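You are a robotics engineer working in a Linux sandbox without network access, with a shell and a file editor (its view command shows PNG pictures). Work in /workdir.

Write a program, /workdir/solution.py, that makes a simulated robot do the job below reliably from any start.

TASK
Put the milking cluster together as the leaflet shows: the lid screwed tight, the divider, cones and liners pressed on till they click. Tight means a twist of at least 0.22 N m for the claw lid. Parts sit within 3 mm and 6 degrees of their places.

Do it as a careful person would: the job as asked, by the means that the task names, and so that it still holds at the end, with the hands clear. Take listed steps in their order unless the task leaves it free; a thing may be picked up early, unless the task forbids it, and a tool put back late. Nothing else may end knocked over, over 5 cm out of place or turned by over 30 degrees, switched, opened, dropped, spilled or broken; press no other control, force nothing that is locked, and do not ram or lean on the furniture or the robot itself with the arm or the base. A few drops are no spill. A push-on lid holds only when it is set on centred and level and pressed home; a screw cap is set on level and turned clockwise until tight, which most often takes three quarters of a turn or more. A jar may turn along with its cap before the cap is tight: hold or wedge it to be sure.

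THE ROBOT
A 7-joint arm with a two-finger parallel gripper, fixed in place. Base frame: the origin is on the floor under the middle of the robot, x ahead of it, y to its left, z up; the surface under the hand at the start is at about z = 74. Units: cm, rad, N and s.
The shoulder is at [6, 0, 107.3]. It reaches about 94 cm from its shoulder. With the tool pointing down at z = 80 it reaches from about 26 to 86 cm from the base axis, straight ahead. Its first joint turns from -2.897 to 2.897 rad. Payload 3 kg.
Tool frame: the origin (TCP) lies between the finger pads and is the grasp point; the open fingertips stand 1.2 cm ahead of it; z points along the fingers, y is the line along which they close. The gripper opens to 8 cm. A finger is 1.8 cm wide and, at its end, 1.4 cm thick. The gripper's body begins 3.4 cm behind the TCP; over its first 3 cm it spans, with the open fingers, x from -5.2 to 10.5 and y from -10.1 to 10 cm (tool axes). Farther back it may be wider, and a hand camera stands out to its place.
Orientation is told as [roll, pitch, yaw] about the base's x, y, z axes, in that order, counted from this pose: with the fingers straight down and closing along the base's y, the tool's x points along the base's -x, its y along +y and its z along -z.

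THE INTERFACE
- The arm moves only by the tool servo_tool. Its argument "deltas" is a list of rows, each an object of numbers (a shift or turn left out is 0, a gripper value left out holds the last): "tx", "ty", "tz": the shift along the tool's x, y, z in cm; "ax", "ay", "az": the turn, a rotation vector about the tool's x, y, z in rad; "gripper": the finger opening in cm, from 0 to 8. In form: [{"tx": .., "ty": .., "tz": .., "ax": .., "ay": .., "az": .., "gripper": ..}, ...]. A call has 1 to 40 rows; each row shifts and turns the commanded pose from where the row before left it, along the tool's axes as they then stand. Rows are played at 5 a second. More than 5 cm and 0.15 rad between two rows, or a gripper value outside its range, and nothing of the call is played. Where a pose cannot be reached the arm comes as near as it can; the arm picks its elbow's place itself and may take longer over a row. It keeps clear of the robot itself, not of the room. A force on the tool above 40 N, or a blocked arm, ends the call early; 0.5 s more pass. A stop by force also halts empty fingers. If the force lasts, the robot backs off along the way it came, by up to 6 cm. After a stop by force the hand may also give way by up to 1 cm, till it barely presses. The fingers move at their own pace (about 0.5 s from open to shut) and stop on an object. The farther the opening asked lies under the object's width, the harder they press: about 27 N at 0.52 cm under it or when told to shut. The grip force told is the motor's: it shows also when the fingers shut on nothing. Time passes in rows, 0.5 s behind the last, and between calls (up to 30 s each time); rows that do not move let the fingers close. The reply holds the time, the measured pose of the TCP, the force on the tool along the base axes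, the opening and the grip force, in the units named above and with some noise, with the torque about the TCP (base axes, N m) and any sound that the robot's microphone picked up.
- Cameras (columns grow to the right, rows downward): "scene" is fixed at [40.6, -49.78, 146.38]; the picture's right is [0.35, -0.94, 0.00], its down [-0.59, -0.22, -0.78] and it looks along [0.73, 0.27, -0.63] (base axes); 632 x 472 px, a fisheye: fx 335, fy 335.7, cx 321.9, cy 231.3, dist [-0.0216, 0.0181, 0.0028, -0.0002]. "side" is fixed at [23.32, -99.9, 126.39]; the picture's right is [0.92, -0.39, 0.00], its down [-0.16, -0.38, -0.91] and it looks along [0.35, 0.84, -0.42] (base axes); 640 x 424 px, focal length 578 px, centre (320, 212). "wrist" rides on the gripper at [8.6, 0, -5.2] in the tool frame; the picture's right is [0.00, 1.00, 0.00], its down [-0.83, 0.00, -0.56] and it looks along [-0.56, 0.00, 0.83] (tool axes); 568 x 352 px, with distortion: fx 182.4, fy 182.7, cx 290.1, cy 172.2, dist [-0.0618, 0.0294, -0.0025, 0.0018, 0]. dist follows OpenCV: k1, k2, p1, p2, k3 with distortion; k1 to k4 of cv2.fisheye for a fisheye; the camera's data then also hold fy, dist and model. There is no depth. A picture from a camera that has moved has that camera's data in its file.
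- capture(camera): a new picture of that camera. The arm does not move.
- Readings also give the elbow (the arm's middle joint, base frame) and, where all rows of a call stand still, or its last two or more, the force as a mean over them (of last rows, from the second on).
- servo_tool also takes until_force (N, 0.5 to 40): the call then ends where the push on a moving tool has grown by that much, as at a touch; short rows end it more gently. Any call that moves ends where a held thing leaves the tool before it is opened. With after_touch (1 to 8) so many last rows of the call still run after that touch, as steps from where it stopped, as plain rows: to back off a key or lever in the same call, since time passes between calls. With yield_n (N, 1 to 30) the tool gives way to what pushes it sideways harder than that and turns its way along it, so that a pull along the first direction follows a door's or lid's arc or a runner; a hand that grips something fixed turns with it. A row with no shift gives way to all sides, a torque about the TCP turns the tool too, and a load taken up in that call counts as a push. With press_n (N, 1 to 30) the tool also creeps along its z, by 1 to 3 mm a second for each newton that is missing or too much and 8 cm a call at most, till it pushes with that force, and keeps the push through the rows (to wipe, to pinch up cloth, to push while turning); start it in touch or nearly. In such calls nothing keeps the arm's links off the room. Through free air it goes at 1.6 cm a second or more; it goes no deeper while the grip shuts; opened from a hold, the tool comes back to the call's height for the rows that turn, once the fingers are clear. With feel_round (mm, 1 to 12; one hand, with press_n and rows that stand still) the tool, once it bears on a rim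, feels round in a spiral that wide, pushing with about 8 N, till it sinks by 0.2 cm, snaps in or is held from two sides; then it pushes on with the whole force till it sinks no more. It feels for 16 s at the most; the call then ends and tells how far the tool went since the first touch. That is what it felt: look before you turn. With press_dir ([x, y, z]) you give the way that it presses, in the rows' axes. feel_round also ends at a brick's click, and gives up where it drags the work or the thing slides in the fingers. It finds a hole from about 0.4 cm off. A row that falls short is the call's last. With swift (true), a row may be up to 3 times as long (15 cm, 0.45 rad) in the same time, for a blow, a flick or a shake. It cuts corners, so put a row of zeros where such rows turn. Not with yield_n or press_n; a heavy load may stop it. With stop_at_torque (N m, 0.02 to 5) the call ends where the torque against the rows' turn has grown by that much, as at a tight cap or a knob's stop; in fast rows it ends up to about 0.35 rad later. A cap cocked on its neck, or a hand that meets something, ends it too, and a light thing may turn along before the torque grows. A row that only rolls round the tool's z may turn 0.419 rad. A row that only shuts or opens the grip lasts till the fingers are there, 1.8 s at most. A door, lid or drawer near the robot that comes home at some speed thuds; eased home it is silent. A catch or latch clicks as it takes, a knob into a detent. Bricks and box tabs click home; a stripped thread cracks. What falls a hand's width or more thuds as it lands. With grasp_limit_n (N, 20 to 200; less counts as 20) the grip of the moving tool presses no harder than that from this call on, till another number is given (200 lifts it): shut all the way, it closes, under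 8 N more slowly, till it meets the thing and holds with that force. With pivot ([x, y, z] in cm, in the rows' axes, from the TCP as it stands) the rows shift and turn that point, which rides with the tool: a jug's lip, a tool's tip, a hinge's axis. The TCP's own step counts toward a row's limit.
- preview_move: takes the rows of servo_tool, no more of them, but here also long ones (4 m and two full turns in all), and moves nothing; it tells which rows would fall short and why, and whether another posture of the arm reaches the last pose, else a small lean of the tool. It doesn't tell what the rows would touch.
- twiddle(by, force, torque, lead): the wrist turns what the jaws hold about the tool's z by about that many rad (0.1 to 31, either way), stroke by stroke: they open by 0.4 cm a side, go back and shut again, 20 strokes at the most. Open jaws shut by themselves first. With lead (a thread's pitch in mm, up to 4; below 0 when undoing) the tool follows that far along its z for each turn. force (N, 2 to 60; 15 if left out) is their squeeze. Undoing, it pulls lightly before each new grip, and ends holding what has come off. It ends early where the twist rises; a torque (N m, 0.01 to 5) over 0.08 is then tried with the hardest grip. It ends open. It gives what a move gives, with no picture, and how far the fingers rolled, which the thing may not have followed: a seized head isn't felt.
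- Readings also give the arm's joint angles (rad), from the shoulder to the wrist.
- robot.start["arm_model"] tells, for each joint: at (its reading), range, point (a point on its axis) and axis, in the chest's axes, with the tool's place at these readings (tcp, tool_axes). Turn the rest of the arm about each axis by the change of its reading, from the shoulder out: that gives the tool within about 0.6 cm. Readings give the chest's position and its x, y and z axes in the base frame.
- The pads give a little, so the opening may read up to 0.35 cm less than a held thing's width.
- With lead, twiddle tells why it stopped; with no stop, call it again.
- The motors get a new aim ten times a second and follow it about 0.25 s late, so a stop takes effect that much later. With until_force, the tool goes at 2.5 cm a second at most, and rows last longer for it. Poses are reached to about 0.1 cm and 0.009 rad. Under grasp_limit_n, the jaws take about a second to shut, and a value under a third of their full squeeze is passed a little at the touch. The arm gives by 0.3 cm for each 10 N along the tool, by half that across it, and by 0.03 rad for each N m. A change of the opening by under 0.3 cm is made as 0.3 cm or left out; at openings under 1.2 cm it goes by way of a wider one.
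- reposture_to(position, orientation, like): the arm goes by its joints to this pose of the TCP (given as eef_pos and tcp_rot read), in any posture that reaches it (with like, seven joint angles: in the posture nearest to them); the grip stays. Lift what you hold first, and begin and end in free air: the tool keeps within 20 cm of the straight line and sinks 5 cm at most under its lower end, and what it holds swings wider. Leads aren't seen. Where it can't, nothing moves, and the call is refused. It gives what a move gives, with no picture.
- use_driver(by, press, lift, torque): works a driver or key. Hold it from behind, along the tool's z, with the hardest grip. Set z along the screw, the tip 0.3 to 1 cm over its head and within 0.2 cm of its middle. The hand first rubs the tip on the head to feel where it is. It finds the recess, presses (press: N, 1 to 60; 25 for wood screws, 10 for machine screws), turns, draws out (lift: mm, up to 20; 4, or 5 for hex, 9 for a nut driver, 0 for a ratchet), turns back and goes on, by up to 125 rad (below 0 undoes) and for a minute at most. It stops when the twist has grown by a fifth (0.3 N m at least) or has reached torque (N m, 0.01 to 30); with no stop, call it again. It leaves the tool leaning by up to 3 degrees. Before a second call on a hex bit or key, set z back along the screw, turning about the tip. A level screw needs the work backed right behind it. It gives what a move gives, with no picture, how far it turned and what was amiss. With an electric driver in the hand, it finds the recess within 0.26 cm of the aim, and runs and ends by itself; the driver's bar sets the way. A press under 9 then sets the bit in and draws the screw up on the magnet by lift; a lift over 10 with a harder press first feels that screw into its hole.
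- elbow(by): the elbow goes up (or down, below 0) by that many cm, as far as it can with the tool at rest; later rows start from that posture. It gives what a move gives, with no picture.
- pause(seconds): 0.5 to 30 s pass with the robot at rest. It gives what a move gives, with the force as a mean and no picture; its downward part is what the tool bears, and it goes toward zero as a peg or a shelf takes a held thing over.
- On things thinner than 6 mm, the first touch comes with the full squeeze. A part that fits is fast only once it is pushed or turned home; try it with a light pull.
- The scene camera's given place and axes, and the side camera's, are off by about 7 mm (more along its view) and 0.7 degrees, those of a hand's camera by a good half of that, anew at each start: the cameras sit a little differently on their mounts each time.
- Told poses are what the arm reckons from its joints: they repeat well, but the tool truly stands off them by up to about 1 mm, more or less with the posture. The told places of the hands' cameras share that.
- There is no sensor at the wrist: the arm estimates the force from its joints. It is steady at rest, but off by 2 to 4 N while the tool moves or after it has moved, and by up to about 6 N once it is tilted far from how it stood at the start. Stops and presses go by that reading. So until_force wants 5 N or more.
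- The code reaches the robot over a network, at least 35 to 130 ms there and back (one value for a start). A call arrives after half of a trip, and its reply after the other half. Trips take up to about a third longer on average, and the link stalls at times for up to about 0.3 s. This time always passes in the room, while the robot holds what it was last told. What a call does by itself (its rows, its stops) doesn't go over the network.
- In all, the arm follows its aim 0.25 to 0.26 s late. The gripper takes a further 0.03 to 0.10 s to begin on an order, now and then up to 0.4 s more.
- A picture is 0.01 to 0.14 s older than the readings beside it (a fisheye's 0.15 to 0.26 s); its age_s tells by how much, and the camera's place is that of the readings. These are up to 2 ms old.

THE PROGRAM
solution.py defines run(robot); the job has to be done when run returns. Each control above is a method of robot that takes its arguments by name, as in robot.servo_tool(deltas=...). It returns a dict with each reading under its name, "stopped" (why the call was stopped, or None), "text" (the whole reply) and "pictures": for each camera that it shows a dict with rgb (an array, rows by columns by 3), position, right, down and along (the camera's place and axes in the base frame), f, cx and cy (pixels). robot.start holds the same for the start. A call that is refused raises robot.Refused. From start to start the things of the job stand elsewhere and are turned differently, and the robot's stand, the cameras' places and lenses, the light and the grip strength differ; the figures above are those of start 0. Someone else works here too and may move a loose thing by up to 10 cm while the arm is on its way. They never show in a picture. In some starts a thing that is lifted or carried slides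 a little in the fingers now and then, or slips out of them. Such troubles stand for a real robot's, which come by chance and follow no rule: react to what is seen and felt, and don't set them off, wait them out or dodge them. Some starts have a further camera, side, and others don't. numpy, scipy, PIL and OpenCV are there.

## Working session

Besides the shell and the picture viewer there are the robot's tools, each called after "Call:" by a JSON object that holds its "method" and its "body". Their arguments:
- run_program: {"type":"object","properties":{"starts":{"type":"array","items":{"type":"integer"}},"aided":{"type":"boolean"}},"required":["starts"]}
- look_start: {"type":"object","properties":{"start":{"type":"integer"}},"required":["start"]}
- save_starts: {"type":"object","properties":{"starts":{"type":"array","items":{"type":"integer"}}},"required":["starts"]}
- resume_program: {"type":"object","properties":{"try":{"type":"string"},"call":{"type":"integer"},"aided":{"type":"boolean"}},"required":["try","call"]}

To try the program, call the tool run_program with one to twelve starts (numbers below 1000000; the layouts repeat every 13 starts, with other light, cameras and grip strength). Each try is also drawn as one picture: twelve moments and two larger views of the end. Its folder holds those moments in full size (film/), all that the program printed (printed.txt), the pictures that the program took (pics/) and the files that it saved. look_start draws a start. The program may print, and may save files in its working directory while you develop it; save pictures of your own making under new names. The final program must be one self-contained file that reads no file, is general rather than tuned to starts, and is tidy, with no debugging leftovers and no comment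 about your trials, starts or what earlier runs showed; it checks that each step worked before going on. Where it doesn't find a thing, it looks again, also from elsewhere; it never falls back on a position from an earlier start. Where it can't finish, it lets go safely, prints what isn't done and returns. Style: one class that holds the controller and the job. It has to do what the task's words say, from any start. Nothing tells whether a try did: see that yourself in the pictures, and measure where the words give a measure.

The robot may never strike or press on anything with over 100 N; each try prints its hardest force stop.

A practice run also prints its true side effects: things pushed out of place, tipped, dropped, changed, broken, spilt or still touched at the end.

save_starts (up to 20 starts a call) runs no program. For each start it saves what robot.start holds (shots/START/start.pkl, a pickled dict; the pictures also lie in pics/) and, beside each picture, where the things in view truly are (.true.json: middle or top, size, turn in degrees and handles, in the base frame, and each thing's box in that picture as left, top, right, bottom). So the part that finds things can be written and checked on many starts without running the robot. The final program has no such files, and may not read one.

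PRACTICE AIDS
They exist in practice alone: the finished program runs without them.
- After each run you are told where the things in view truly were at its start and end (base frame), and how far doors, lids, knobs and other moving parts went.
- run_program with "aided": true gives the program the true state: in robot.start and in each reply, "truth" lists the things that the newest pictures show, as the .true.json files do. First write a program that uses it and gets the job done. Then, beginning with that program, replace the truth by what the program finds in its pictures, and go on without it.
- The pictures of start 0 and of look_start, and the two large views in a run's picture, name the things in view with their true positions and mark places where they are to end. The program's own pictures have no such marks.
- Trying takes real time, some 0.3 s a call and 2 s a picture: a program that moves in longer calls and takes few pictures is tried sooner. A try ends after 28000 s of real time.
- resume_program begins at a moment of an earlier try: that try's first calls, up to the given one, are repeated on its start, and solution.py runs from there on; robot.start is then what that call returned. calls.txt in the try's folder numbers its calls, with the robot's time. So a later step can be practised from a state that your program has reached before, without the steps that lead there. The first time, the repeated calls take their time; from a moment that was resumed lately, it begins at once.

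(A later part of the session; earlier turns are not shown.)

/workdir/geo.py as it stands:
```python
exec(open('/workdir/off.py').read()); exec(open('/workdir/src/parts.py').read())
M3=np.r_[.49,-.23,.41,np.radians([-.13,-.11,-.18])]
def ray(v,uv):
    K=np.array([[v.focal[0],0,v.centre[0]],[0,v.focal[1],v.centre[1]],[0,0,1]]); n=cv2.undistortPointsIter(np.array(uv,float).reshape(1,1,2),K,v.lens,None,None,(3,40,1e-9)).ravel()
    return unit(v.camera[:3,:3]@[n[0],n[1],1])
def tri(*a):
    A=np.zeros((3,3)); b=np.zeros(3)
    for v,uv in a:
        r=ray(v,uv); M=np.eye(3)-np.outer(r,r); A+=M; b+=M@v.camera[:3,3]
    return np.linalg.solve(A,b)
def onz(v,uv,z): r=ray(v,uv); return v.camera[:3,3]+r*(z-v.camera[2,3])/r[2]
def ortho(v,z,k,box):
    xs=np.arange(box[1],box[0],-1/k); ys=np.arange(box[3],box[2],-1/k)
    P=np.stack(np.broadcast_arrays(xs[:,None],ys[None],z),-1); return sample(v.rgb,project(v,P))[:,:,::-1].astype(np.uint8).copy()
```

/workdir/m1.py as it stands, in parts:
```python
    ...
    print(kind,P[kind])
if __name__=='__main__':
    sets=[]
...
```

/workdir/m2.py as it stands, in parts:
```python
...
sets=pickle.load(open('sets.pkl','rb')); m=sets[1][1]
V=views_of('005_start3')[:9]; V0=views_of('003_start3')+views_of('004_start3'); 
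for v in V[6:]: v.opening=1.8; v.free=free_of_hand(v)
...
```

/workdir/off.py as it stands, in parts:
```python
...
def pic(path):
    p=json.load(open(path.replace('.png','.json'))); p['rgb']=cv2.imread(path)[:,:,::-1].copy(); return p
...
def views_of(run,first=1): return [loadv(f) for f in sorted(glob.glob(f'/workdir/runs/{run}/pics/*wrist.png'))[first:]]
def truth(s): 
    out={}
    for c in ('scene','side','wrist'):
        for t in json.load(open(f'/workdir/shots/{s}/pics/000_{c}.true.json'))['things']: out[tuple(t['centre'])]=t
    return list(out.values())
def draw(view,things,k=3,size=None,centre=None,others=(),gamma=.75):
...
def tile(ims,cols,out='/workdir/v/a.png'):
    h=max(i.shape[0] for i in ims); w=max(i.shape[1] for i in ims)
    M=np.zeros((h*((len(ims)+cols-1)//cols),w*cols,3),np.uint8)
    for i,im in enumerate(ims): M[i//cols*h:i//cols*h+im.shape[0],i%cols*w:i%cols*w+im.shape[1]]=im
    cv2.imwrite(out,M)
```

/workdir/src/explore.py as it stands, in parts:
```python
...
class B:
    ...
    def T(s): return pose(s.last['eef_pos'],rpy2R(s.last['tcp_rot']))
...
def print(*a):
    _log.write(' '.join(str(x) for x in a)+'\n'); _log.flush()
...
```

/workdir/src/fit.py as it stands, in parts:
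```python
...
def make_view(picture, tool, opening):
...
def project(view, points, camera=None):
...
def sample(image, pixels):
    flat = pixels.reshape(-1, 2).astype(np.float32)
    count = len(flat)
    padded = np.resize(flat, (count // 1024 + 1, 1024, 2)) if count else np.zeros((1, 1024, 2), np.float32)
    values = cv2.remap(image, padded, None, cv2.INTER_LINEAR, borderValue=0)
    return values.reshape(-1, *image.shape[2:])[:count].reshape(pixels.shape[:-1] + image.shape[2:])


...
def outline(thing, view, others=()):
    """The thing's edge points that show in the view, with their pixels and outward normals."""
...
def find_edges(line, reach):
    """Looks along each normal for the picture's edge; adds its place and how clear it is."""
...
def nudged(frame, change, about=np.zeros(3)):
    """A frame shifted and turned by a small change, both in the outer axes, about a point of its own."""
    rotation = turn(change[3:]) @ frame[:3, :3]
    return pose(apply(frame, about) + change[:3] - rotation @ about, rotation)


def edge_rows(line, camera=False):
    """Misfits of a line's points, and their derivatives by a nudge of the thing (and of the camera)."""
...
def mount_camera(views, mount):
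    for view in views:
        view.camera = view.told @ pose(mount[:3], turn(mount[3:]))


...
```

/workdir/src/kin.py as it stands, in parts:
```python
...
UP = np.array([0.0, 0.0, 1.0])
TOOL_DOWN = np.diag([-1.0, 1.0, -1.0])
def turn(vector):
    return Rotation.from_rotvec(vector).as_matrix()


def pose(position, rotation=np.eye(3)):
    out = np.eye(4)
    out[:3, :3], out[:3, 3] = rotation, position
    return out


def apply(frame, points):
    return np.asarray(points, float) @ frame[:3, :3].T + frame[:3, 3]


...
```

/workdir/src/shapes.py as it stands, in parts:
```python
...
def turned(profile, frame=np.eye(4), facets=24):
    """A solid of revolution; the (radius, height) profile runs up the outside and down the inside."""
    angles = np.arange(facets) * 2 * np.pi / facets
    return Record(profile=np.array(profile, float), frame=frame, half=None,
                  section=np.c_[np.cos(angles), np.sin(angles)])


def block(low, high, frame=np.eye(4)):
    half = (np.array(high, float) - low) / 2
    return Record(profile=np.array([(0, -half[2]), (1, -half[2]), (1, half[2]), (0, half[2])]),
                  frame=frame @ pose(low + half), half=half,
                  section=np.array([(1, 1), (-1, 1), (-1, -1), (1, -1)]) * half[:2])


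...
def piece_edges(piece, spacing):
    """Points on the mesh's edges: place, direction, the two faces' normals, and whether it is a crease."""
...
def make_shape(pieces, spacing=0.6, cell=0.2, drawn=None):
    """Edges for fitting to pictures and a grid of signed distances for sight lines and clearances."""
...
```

View /workdir/v/a.png

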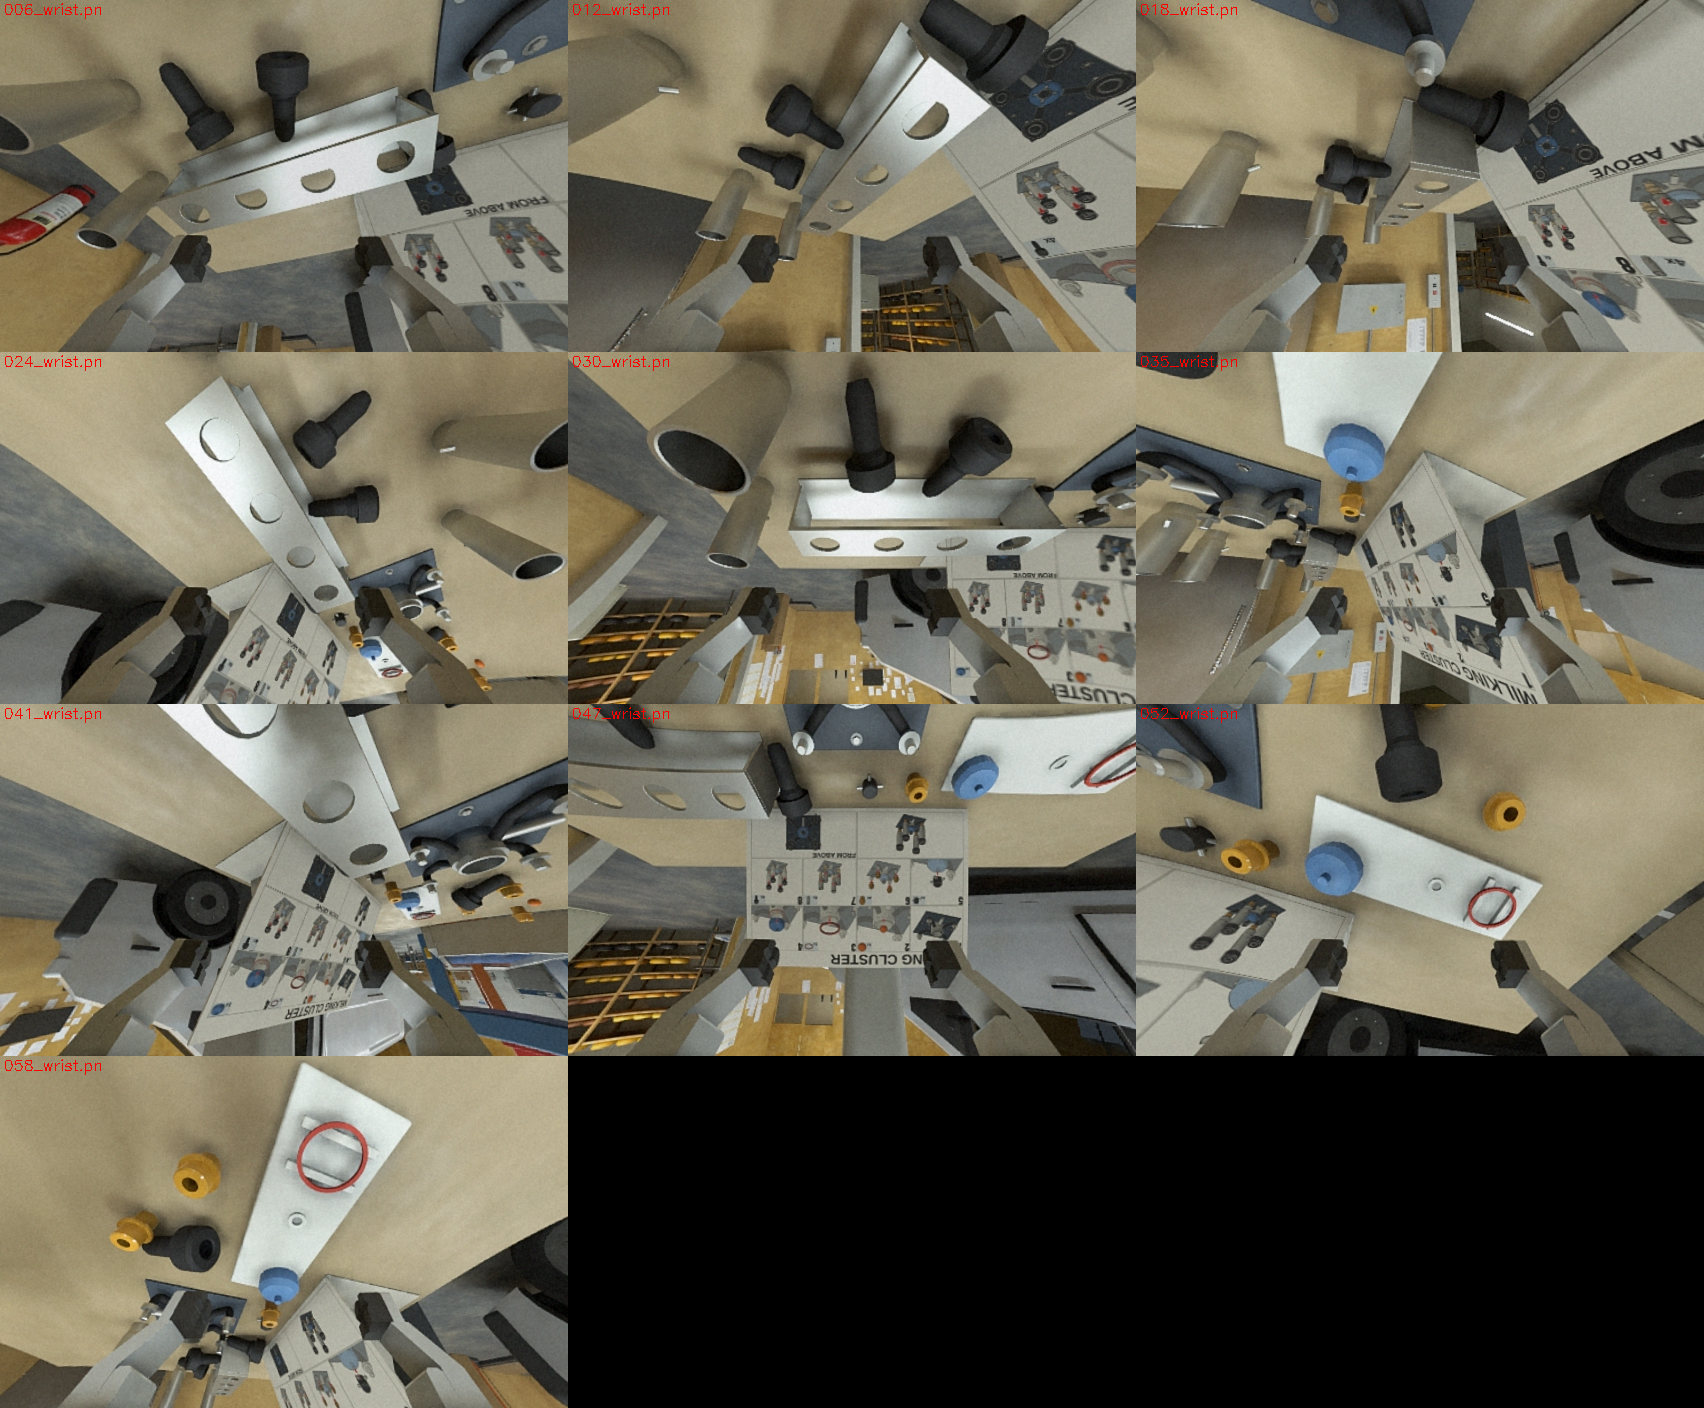

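```bash
cd /workdir; cat > m3.py <<'E'
exec(open('geo.py').read())
V=views_of('015_start3'); mount_camera(V,M3)
def t(*a): return tri(*[(V[i],(x-568*(i%3),y-352*(i//3))) for i,x,y in a])
print('rack top near +y',t((0,437,115),(1,930,57),(2,1412,171),(7,738,776)))
print('rack top far +y',t((0,436,171),(1,989,104),(2,1479,177),(7,773,819)))
print('rack top near -y',t((0,161,206),(3,222,377),(4,789,530)))
print('rack top far -y',t((3,166,423),(4,792,556)))
print('rack base near +y',t((0,397,88),(1,908,26),(2,1405,100),(7,760,733),(6,398,808)))
print('rack base near -y',t((0,178,167),(3,248,387),(4,799,480)))
print('holes',t((0,395,156),(1,925,118),(2,1432,187),(3,326,593),(6,369,855)),t((0,318,181),(1,873,174),(3,301,557),(6,329,802)),t((0,251,198),(1,840,205),(3,266,508)),t((0,195,213),(3,220,440),(4,824,544)))
print('leaf foot +y',t((5,1422,453),(7,968,810),(8,1353,914),(9,327,1276)))
print('leaf back +y',t((5,1526,498),(9,421,1296)))
print('leaf top -y',t((6,189,1042),(7,747,968)))
print('leaf foot -y',t((6,283,824),(7,750,808)), 'back',t((6,208,869),(3,0,0)) if 0 else onz(V[6],(208,869-704),74.2))
print('board',t((8,1316,797),(9,233,1280),(5,1286,442)),t((8,1542,885),(9,302,1065)),t((8,1507,940),(9,411,1123)))
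E
python3 m3.py
```

```text
rack top near +y [ 74.73 -11.15  82.27]
rack top far +y [ 81.51 -10.59  81.96]
rack top near -y [ 75.16 -43.78  81.7 ]
rack top far -y [ 81.14 -44.43  82.3 ]
rack base near +y [ 73.98 -10.94  74.32]
rack base near -y [ 73.94 -43.72  74.52]
holes [ 78.07 -14.63  81.88] [ 78.18 -23.15  81.88] [ 78.2  -31.63  81.82] [ 78.13 -40.05  81.88]
leaf foot +y [85.86 23.13 74.76]
leaf back +y [104.52  23.48  74.71]
leaf top -y [101.05 -18.8  100.72]
leaf foot -y [ 86.71 -18.66  74.19] back [107.17 -19.2   74.2 ]
board [72.45 16.82 74.6 ] [73.1  44.33 74.85] [81.89 44.1  75.95]
```

```bash
cd /workdir; cat > m3.py <<'E'
exec(open('geo.py').read())
V=views_of('015_start3')+views_of('004_start3'); mount_camera(V,M3)
def fields_off(pieces): # cheap shape: edges only
    e=np.vstack([piece_edges(p,SP) for p in pieces]); return e
def tune(f,p,T,VV,free=None,reaches=(4,3,2,1.5),cell=.2,others=(),sig=.5):
    global SP
    p=np.array(p,float); free=range(len(p)) if free is None else free
    for reach in reaches:
        sh=make_shape(f(p),SP,cell)
        for t,_ in T: t.shape=sh
        J=[];r=[];w=[]; n=len(free)
        base=np.vstack([piece_edges(q,SP) for q in f(p)])[:,:3]; D=[]
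        for i in free:
            for e in (1e-4,-1e-4):
                q=p.copy(); q[i]+=e; a=np.vstack([piece_edges(x,SP) for x in f(q)])[:,:3]
                if a.shape==base.shape: D.append((a-base)/e); break
            else: D.append(0*base)
        D=np.array(D)
        for k,(t,vs) in enumerate(T):
            fit([t],vs,(reach,),others)
            for v in vs:
                l=find_edges(outline(t,v,others),reach); m,bt,_=edge_rows(l)
                a=np.zeros((len(m),n+6*len(T))); a[:,:n]=np.einsum('pnk,nk->np',D[:,l.index]@t.pose[:3,:3].T,bt[:,:3]); a[:,n+6*k:n+6*k+6]=bt
                J.append(a); r.append(m); w.append(l.clear*np.where(l.rim,1,.5)/(1+(m/(.3*reach))**2))
        J=np.vstack(J); r=np.concatenate(r); w=np.concatenate(w)
        st=np.r_[[sig**-2]*n,np.concatenate([t.slack for t,_ in T])**-2.]
        s=np.linalg.solve(J.T@(J*w[:,None])+np.diag(st),-J.T@(w*r)); p[list(free)]+=s[:n]
        for k,(t,_) in enumerate(T): t.pose=nudged(t.pose,s[n+6*k:n+6*k+6],t.shape.middle)
    sh=make_shape(f(p),SP,cell)
    for t,vs in T: t.shape=sh; fit([t],vs,(1.5,),others); print('  ',t.pose[:3,3],np.degrees(Rotation.from_matrix(t.pose[:3,:3]).as_rotvec()),round(t.support,2))
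    print(p); return p
FLAT=np.array([1,1,1e-4,1e-5,1e-5,.1])
def rack(p):
    hx,hy,top,th,bx,bz,wall,hr,pitch=p
    ps=[block((-hx,-hy,top-th),(hx,hy,top)),block((-bx,-hy,0),(bx,hy,bz))]+[block((-hx,s*hy-wall*(s>0),bz),(hx,s*hy+wall*(s<0),top-th)) for s in (-1,1)]
    return ps+[turned([(hr,top-th),(hr+.3,top-th),(hr+.3,top-.01),(hr,top+.01)],pose([0,pitch*k,0])) for k in (-1.5,-.5,.5,1.5)]
def leaf(p):
    hy,L,ang,th,bl,bz,x0=p
    return [block((0,-hy,0),(th,hy,L),pose([x0,0,.3],turn([0,ang,0]))),block((0,-hy,0),(bl,hy,bz))]
def board(p):
    hx,hy,h,ry,rg,rw,rl,rh,oy=p
    return [block((-hx,-hy,0),(hx,hy,h))]+[block((-rl,ry+s*rg-rw,h),(rl,ry+s*rg+rw,rh)) for s in (-1,1)]+[turned([(.6,h),(1,h),(1,h+.3),(.6,h+.3)],pose([0,oy,0]))]
if __name__=='__main__':
    SP=1.
    R=Record(pose=pose([78.1,-27.35,74]),slack=FLAT); p=tune(rack,[3.3,16.5,7.95,.3,4.2,.35,.3,1.9,8.5],[(R,V)],[0,1,2,4,5,7,8])
    L=Record(pose=pose([86,2.1,74]),slack=FLAT); p=tune(leaf,[21,30.1,.52,.3,19,.4,.01],[(L,V)],[0,1,2,4],cell=.4,others=[R],reaches=(6,4,3,2,1.5))
    Bd=Record(pose=pose([77.4,30.3,74],turn([0,0,-.035])),slack=FLAT); SP=.6; p=tune(board,[4.8,13.8,.8,9,1.8,.3,3.5,1.6,1.5],[(Bd,V)],[0,1,2,3,4,6,8])
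    tile([draw(V[i],[R,L,Bd],1.6) for i in (0,1,5,6,7,9)],2)
E
python3 m3.py
```

```text
   [ 78.16 -27.38  74.  ] [ 0.   -0.    0.04] 0.62
[ 3.5  16.49  7.94 -0.03  4.41  0.35  0.26  1.79  8.46]
   [86.29  2.05 74.  ] [0.   0.   0.11] 0.54
[20.92 30.05  0.5   0.23 19.15  0.14 -0.21]
   [77.55 30.46 74.  ] [ 0.   -0.   -1.68] 0.72
[ 4.91 13.9   0.75  8.96  1.81  0.3   3.42  1.51  1.43]
```

View /workdir/v/a.png

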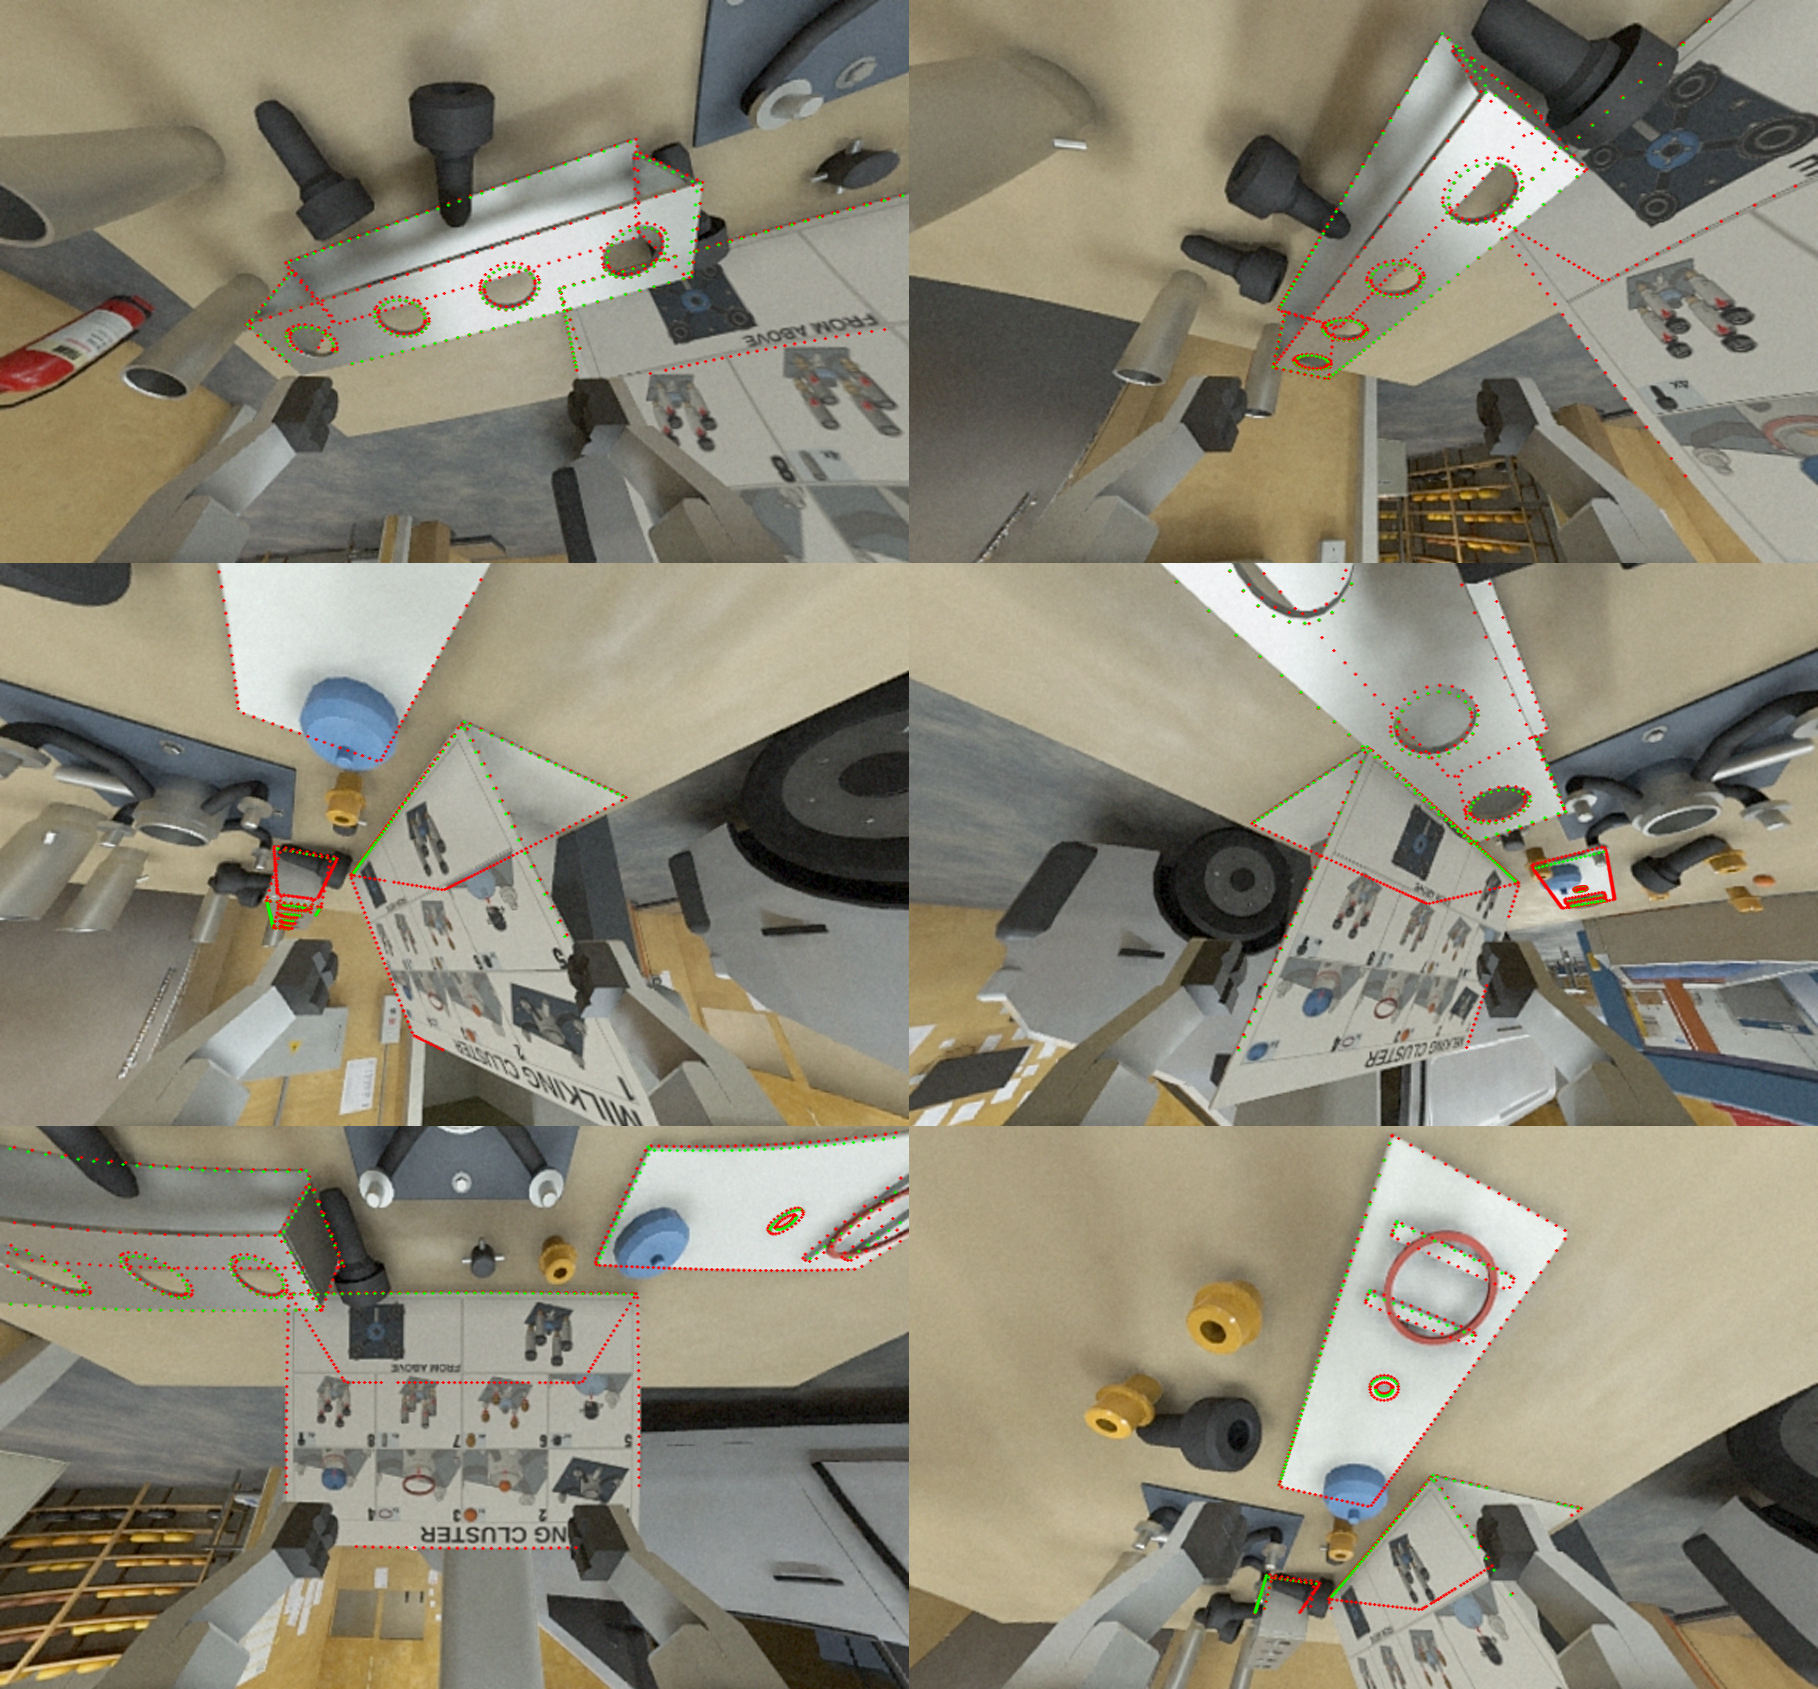

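```bash
cd /workdir
cat > m4.py <<'E'
exec(open('geo.py').read())
F=sorted(glob.glob('runs/015_start3/pics/*side.png'))[1:]
def downR(yaw): return turn(UP*yaw)@TOOL_DOWN
ims=[]
for f,yaw in list(zip(F,(0,-45,-90,45,90,180))):
    p=pic(f); T=pose([48,62,92],downR(np.radians(yaw))); v=make_view(p,T,8)
    c=project(v,np.array([48,62,104.])); k=2.6; S=250; x0,y0=c-S/2+(-2,0)
    im=cv2.warpAffine(v.rgb[:,:,::-1].astype(np.uint8),np.array([[k,0,-x0*k],[0,k,-y0*k]]),(int(S*k),int(S*k)),flags=cv2.INTER_CUBIC)
    def line(a,b,col): 
        q=(project(v,apply(T,[a,b]))-(x0,y0))*k; cv2.line(im,tuple(q[0].astype(int)),tuple(q[1].astype(int)),col,1,cv2.LINE_AA)
    def box(lo,hi,col=(0,0,255)):
        for i in range(3):
            for a in (0,1):
                for b in (0,1):
                    P=np.array([lo,hi],float); j,l=(i+1)%3,(i+2)%3; P[:,j]=(lo,hi)[a][j]; P[:,l]=(lo,hi)[b][l]; line(P[0],P[1],col)
    box((-2.3,-10.1,-10),(2.3,10.1,-3.4)); box((-5.2,-3,-9),(-2.3,3,-5),(0,255,0)); box((6.5,-2,-8),(10.5,2,-4),(255,0,0))
    for s in (-1,1): box((-.9,s*4,-1),(.9,s*5.4,1.2),(0,255,255))
    ims.append(im)
tile(ims,3)
E
python3 m4.py
```

```text
(no output)
```

View /workdir/v/a.png

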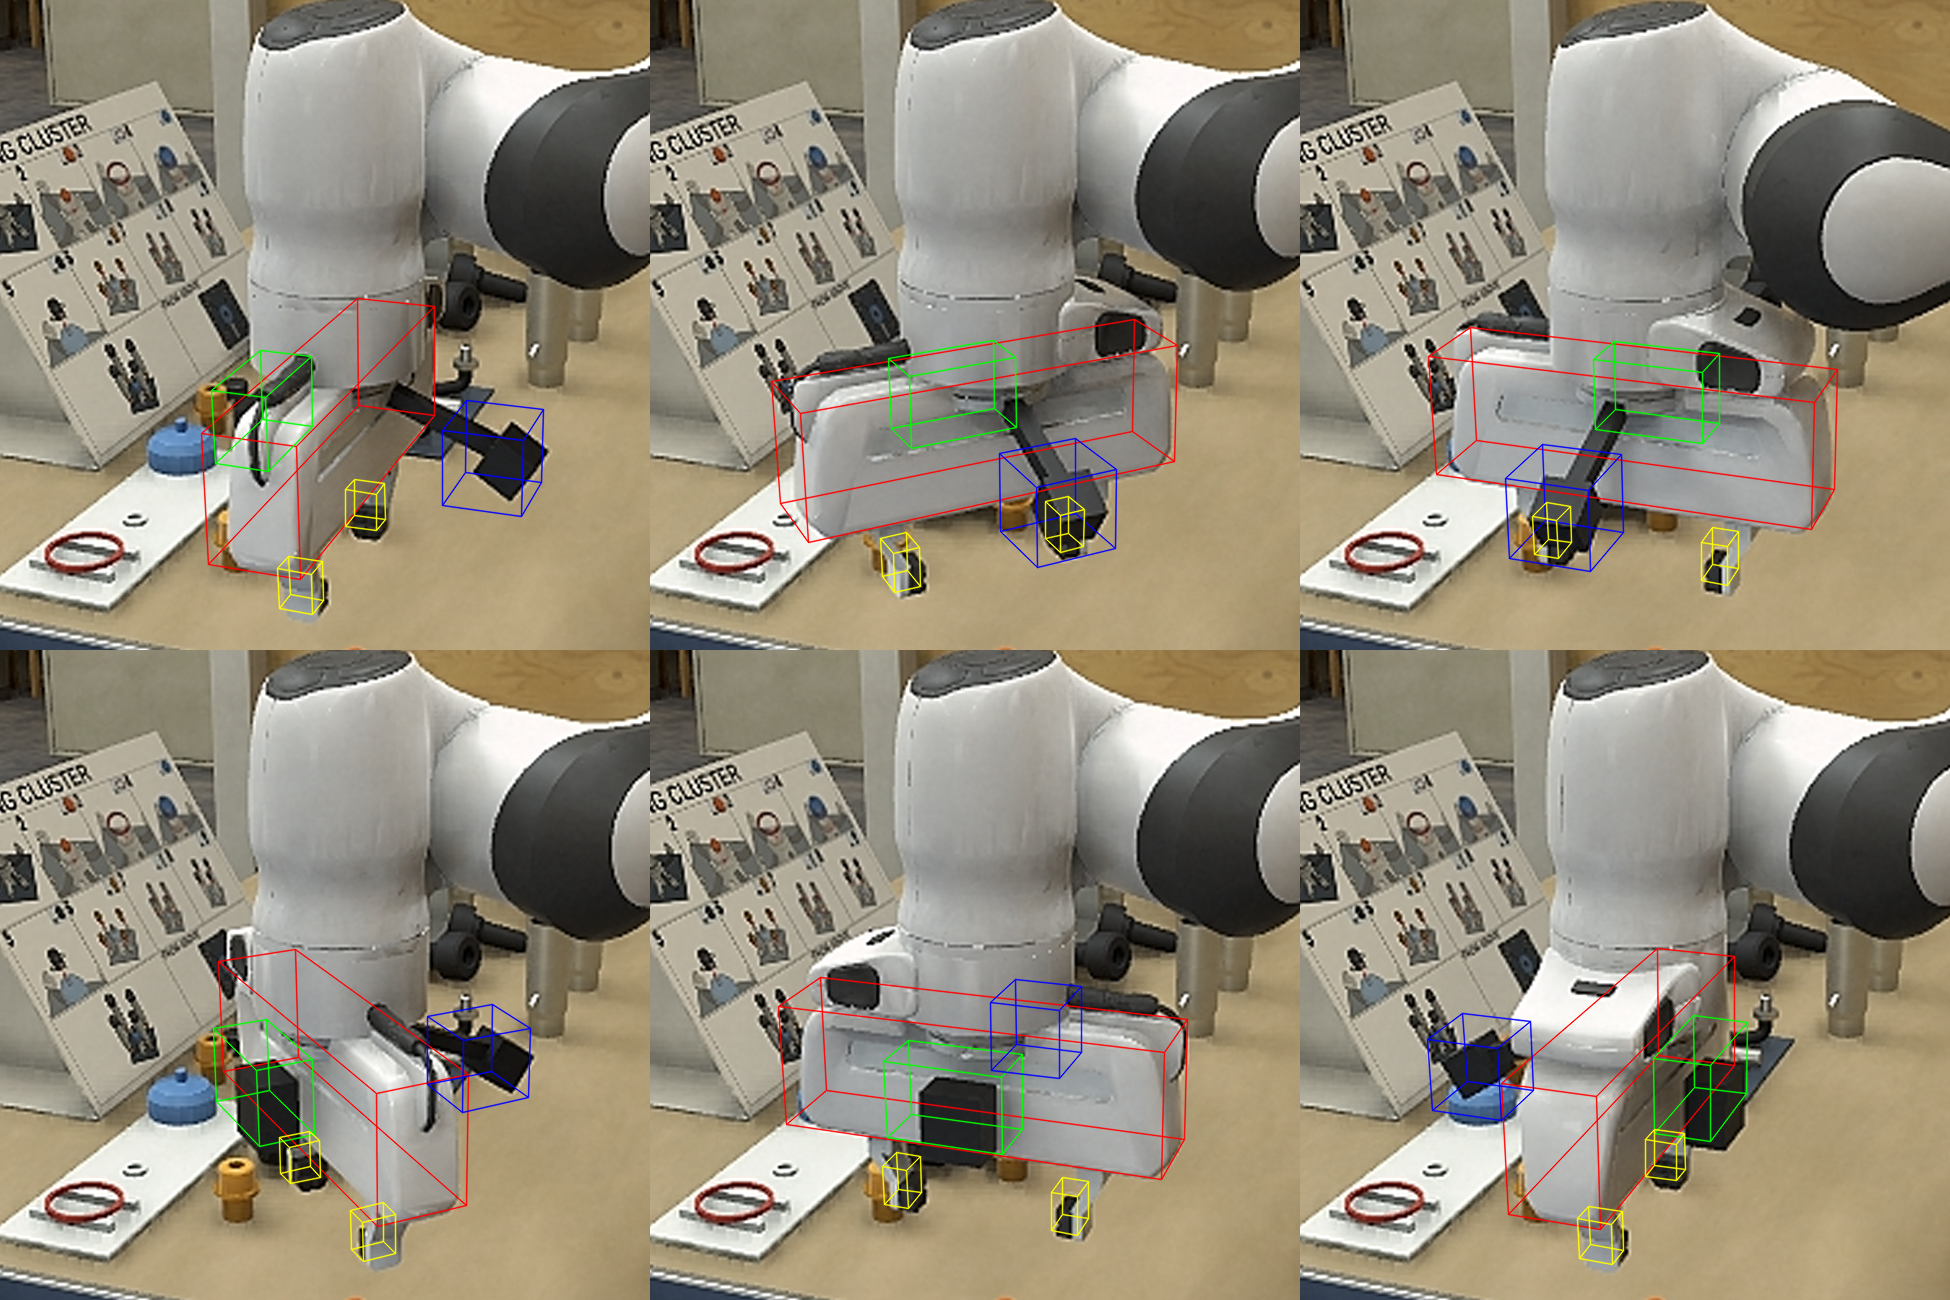

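```bash
cd /workdir
cat > c1.py <<'E'
exec(open('geo.py').read())
rng=np.random.default_rng(0)
im=np.full((900,1800,3),255,np.uint8)
col={'ball':(0,120,255),'seal':(0,0,200),'lid':(255,0,0),'divider':(120,0,120),'cone':(0,200,220),'liner':(0,0,0),'shell':(0,160,0),'table':(150,180,200),'board':(200,200,0),'plate':(130,90,60)}
for s in range(12):
    V=views_of(f'004_start{s}')[:10]; T=truth(s); pts={}
    seal=[t for t in T if 'seal' in t['name']][0]['centre']
    for t in T:
        n=t['name'].split()[-1]; c=np.array(t['centre'])
        P=c+rng.uniform(-.3,.3,(3,3))
        if n=='seal': a=rng.uniform(0,7,8); P=c+np.c_[np.cos(a),np.sin(a),0*a]*2.75
        pts.setdefault(n,[]).append(P)
    pts['table']=[np.c_[rng.uniform(35,50,20),rng.uniform(-45,45,20),np.full(20,74)]]
    pts['board']=[np.array(seal)+np.c_[rng.uniform(-3,3,5),rng.uniform(-14,-10,5),np.full(5,-1)]]
    pts['plate']=[np.array([[67,seal[1]-39.5,74.5]])+[[0,6,0],[6,0,0]]]
    tabs=[]
    for v in V:
        G=np.stack(np.meshgrid(np.arange(35,95,2.),np.arange(-55,55,2.),[74.]),-1).reshape(-1,3); px=project(v,G); tab=np.median(sample(v.rgb,px)[sample(v.free,px)>.99],0); tabs.append(tab)
    print(s,np.median(tabs,0),np.std(tabs,0))
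    tab=np.median(tabs,0)
    for v in V:
        for n,P in pts.items():
            px=project(v,np.vstack(P)); c=sample(v.rgb,px)[sample(v.free,px)>.99]
            l=np.log((c+12)/(tab+12))
            for q in l:
                cv2.circle(im,(int(450+(q[0]-q[1])*350),int(450-(q[2]-q[1])*350)),1,col[n],-1)
                cv2.circle(im,(int(1350+(q[2]-q[0])*250),int(250-q[1]*250)),1,col[n],-1)
for k in np.arange(-2,2,.2):
    for x0,y0,sc in ((450,450,350),(1350,250,250)):
        if abs(k)*sc<440: cv2.putText(im,'%.1f'%k,(int(x0+k*sc),890),0,.4,(0,0,0))
        cv2.putText(im,'%.1f'%k,(x0-445,int(y0-k*sc)),0,.4,(0,0,0))
cv2.imwrite('v/a.png',im)
E
python3 c1.py
```

```text
0 [190.87 170.3  133.34] [12.29 10.76  8.92]
1 [155.9  147.92 124.27] [8.94 7.85 6.52]
2 [160.22 157.42 130.42] [11.52 10.91 10.25]
3 [146.84 139.34 113.88] [9.64 8.55 7.79]
4 [159.11 155.62 125.04] [4.67 5.1  5.1 ]
5 [153.45 142.23 113.07] [10.17  9.5   8.08]
6 [190.56 178.75 141.6 ] [13.25 11.26  9.53]
7 [140.46 129.77 106.34] [10.78  9.81  7.87]
8 [158.01 145.48 113.77] [11.35 10.86  9.77]
9 [164.51 153.29 119.88] [11.49 10.02  7.52]
10 [150.26 143.72 116.45] [12.22 10.75  8.52]
11 [167.69 154.63 129.59] [12.44 11.15  9.71]
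```

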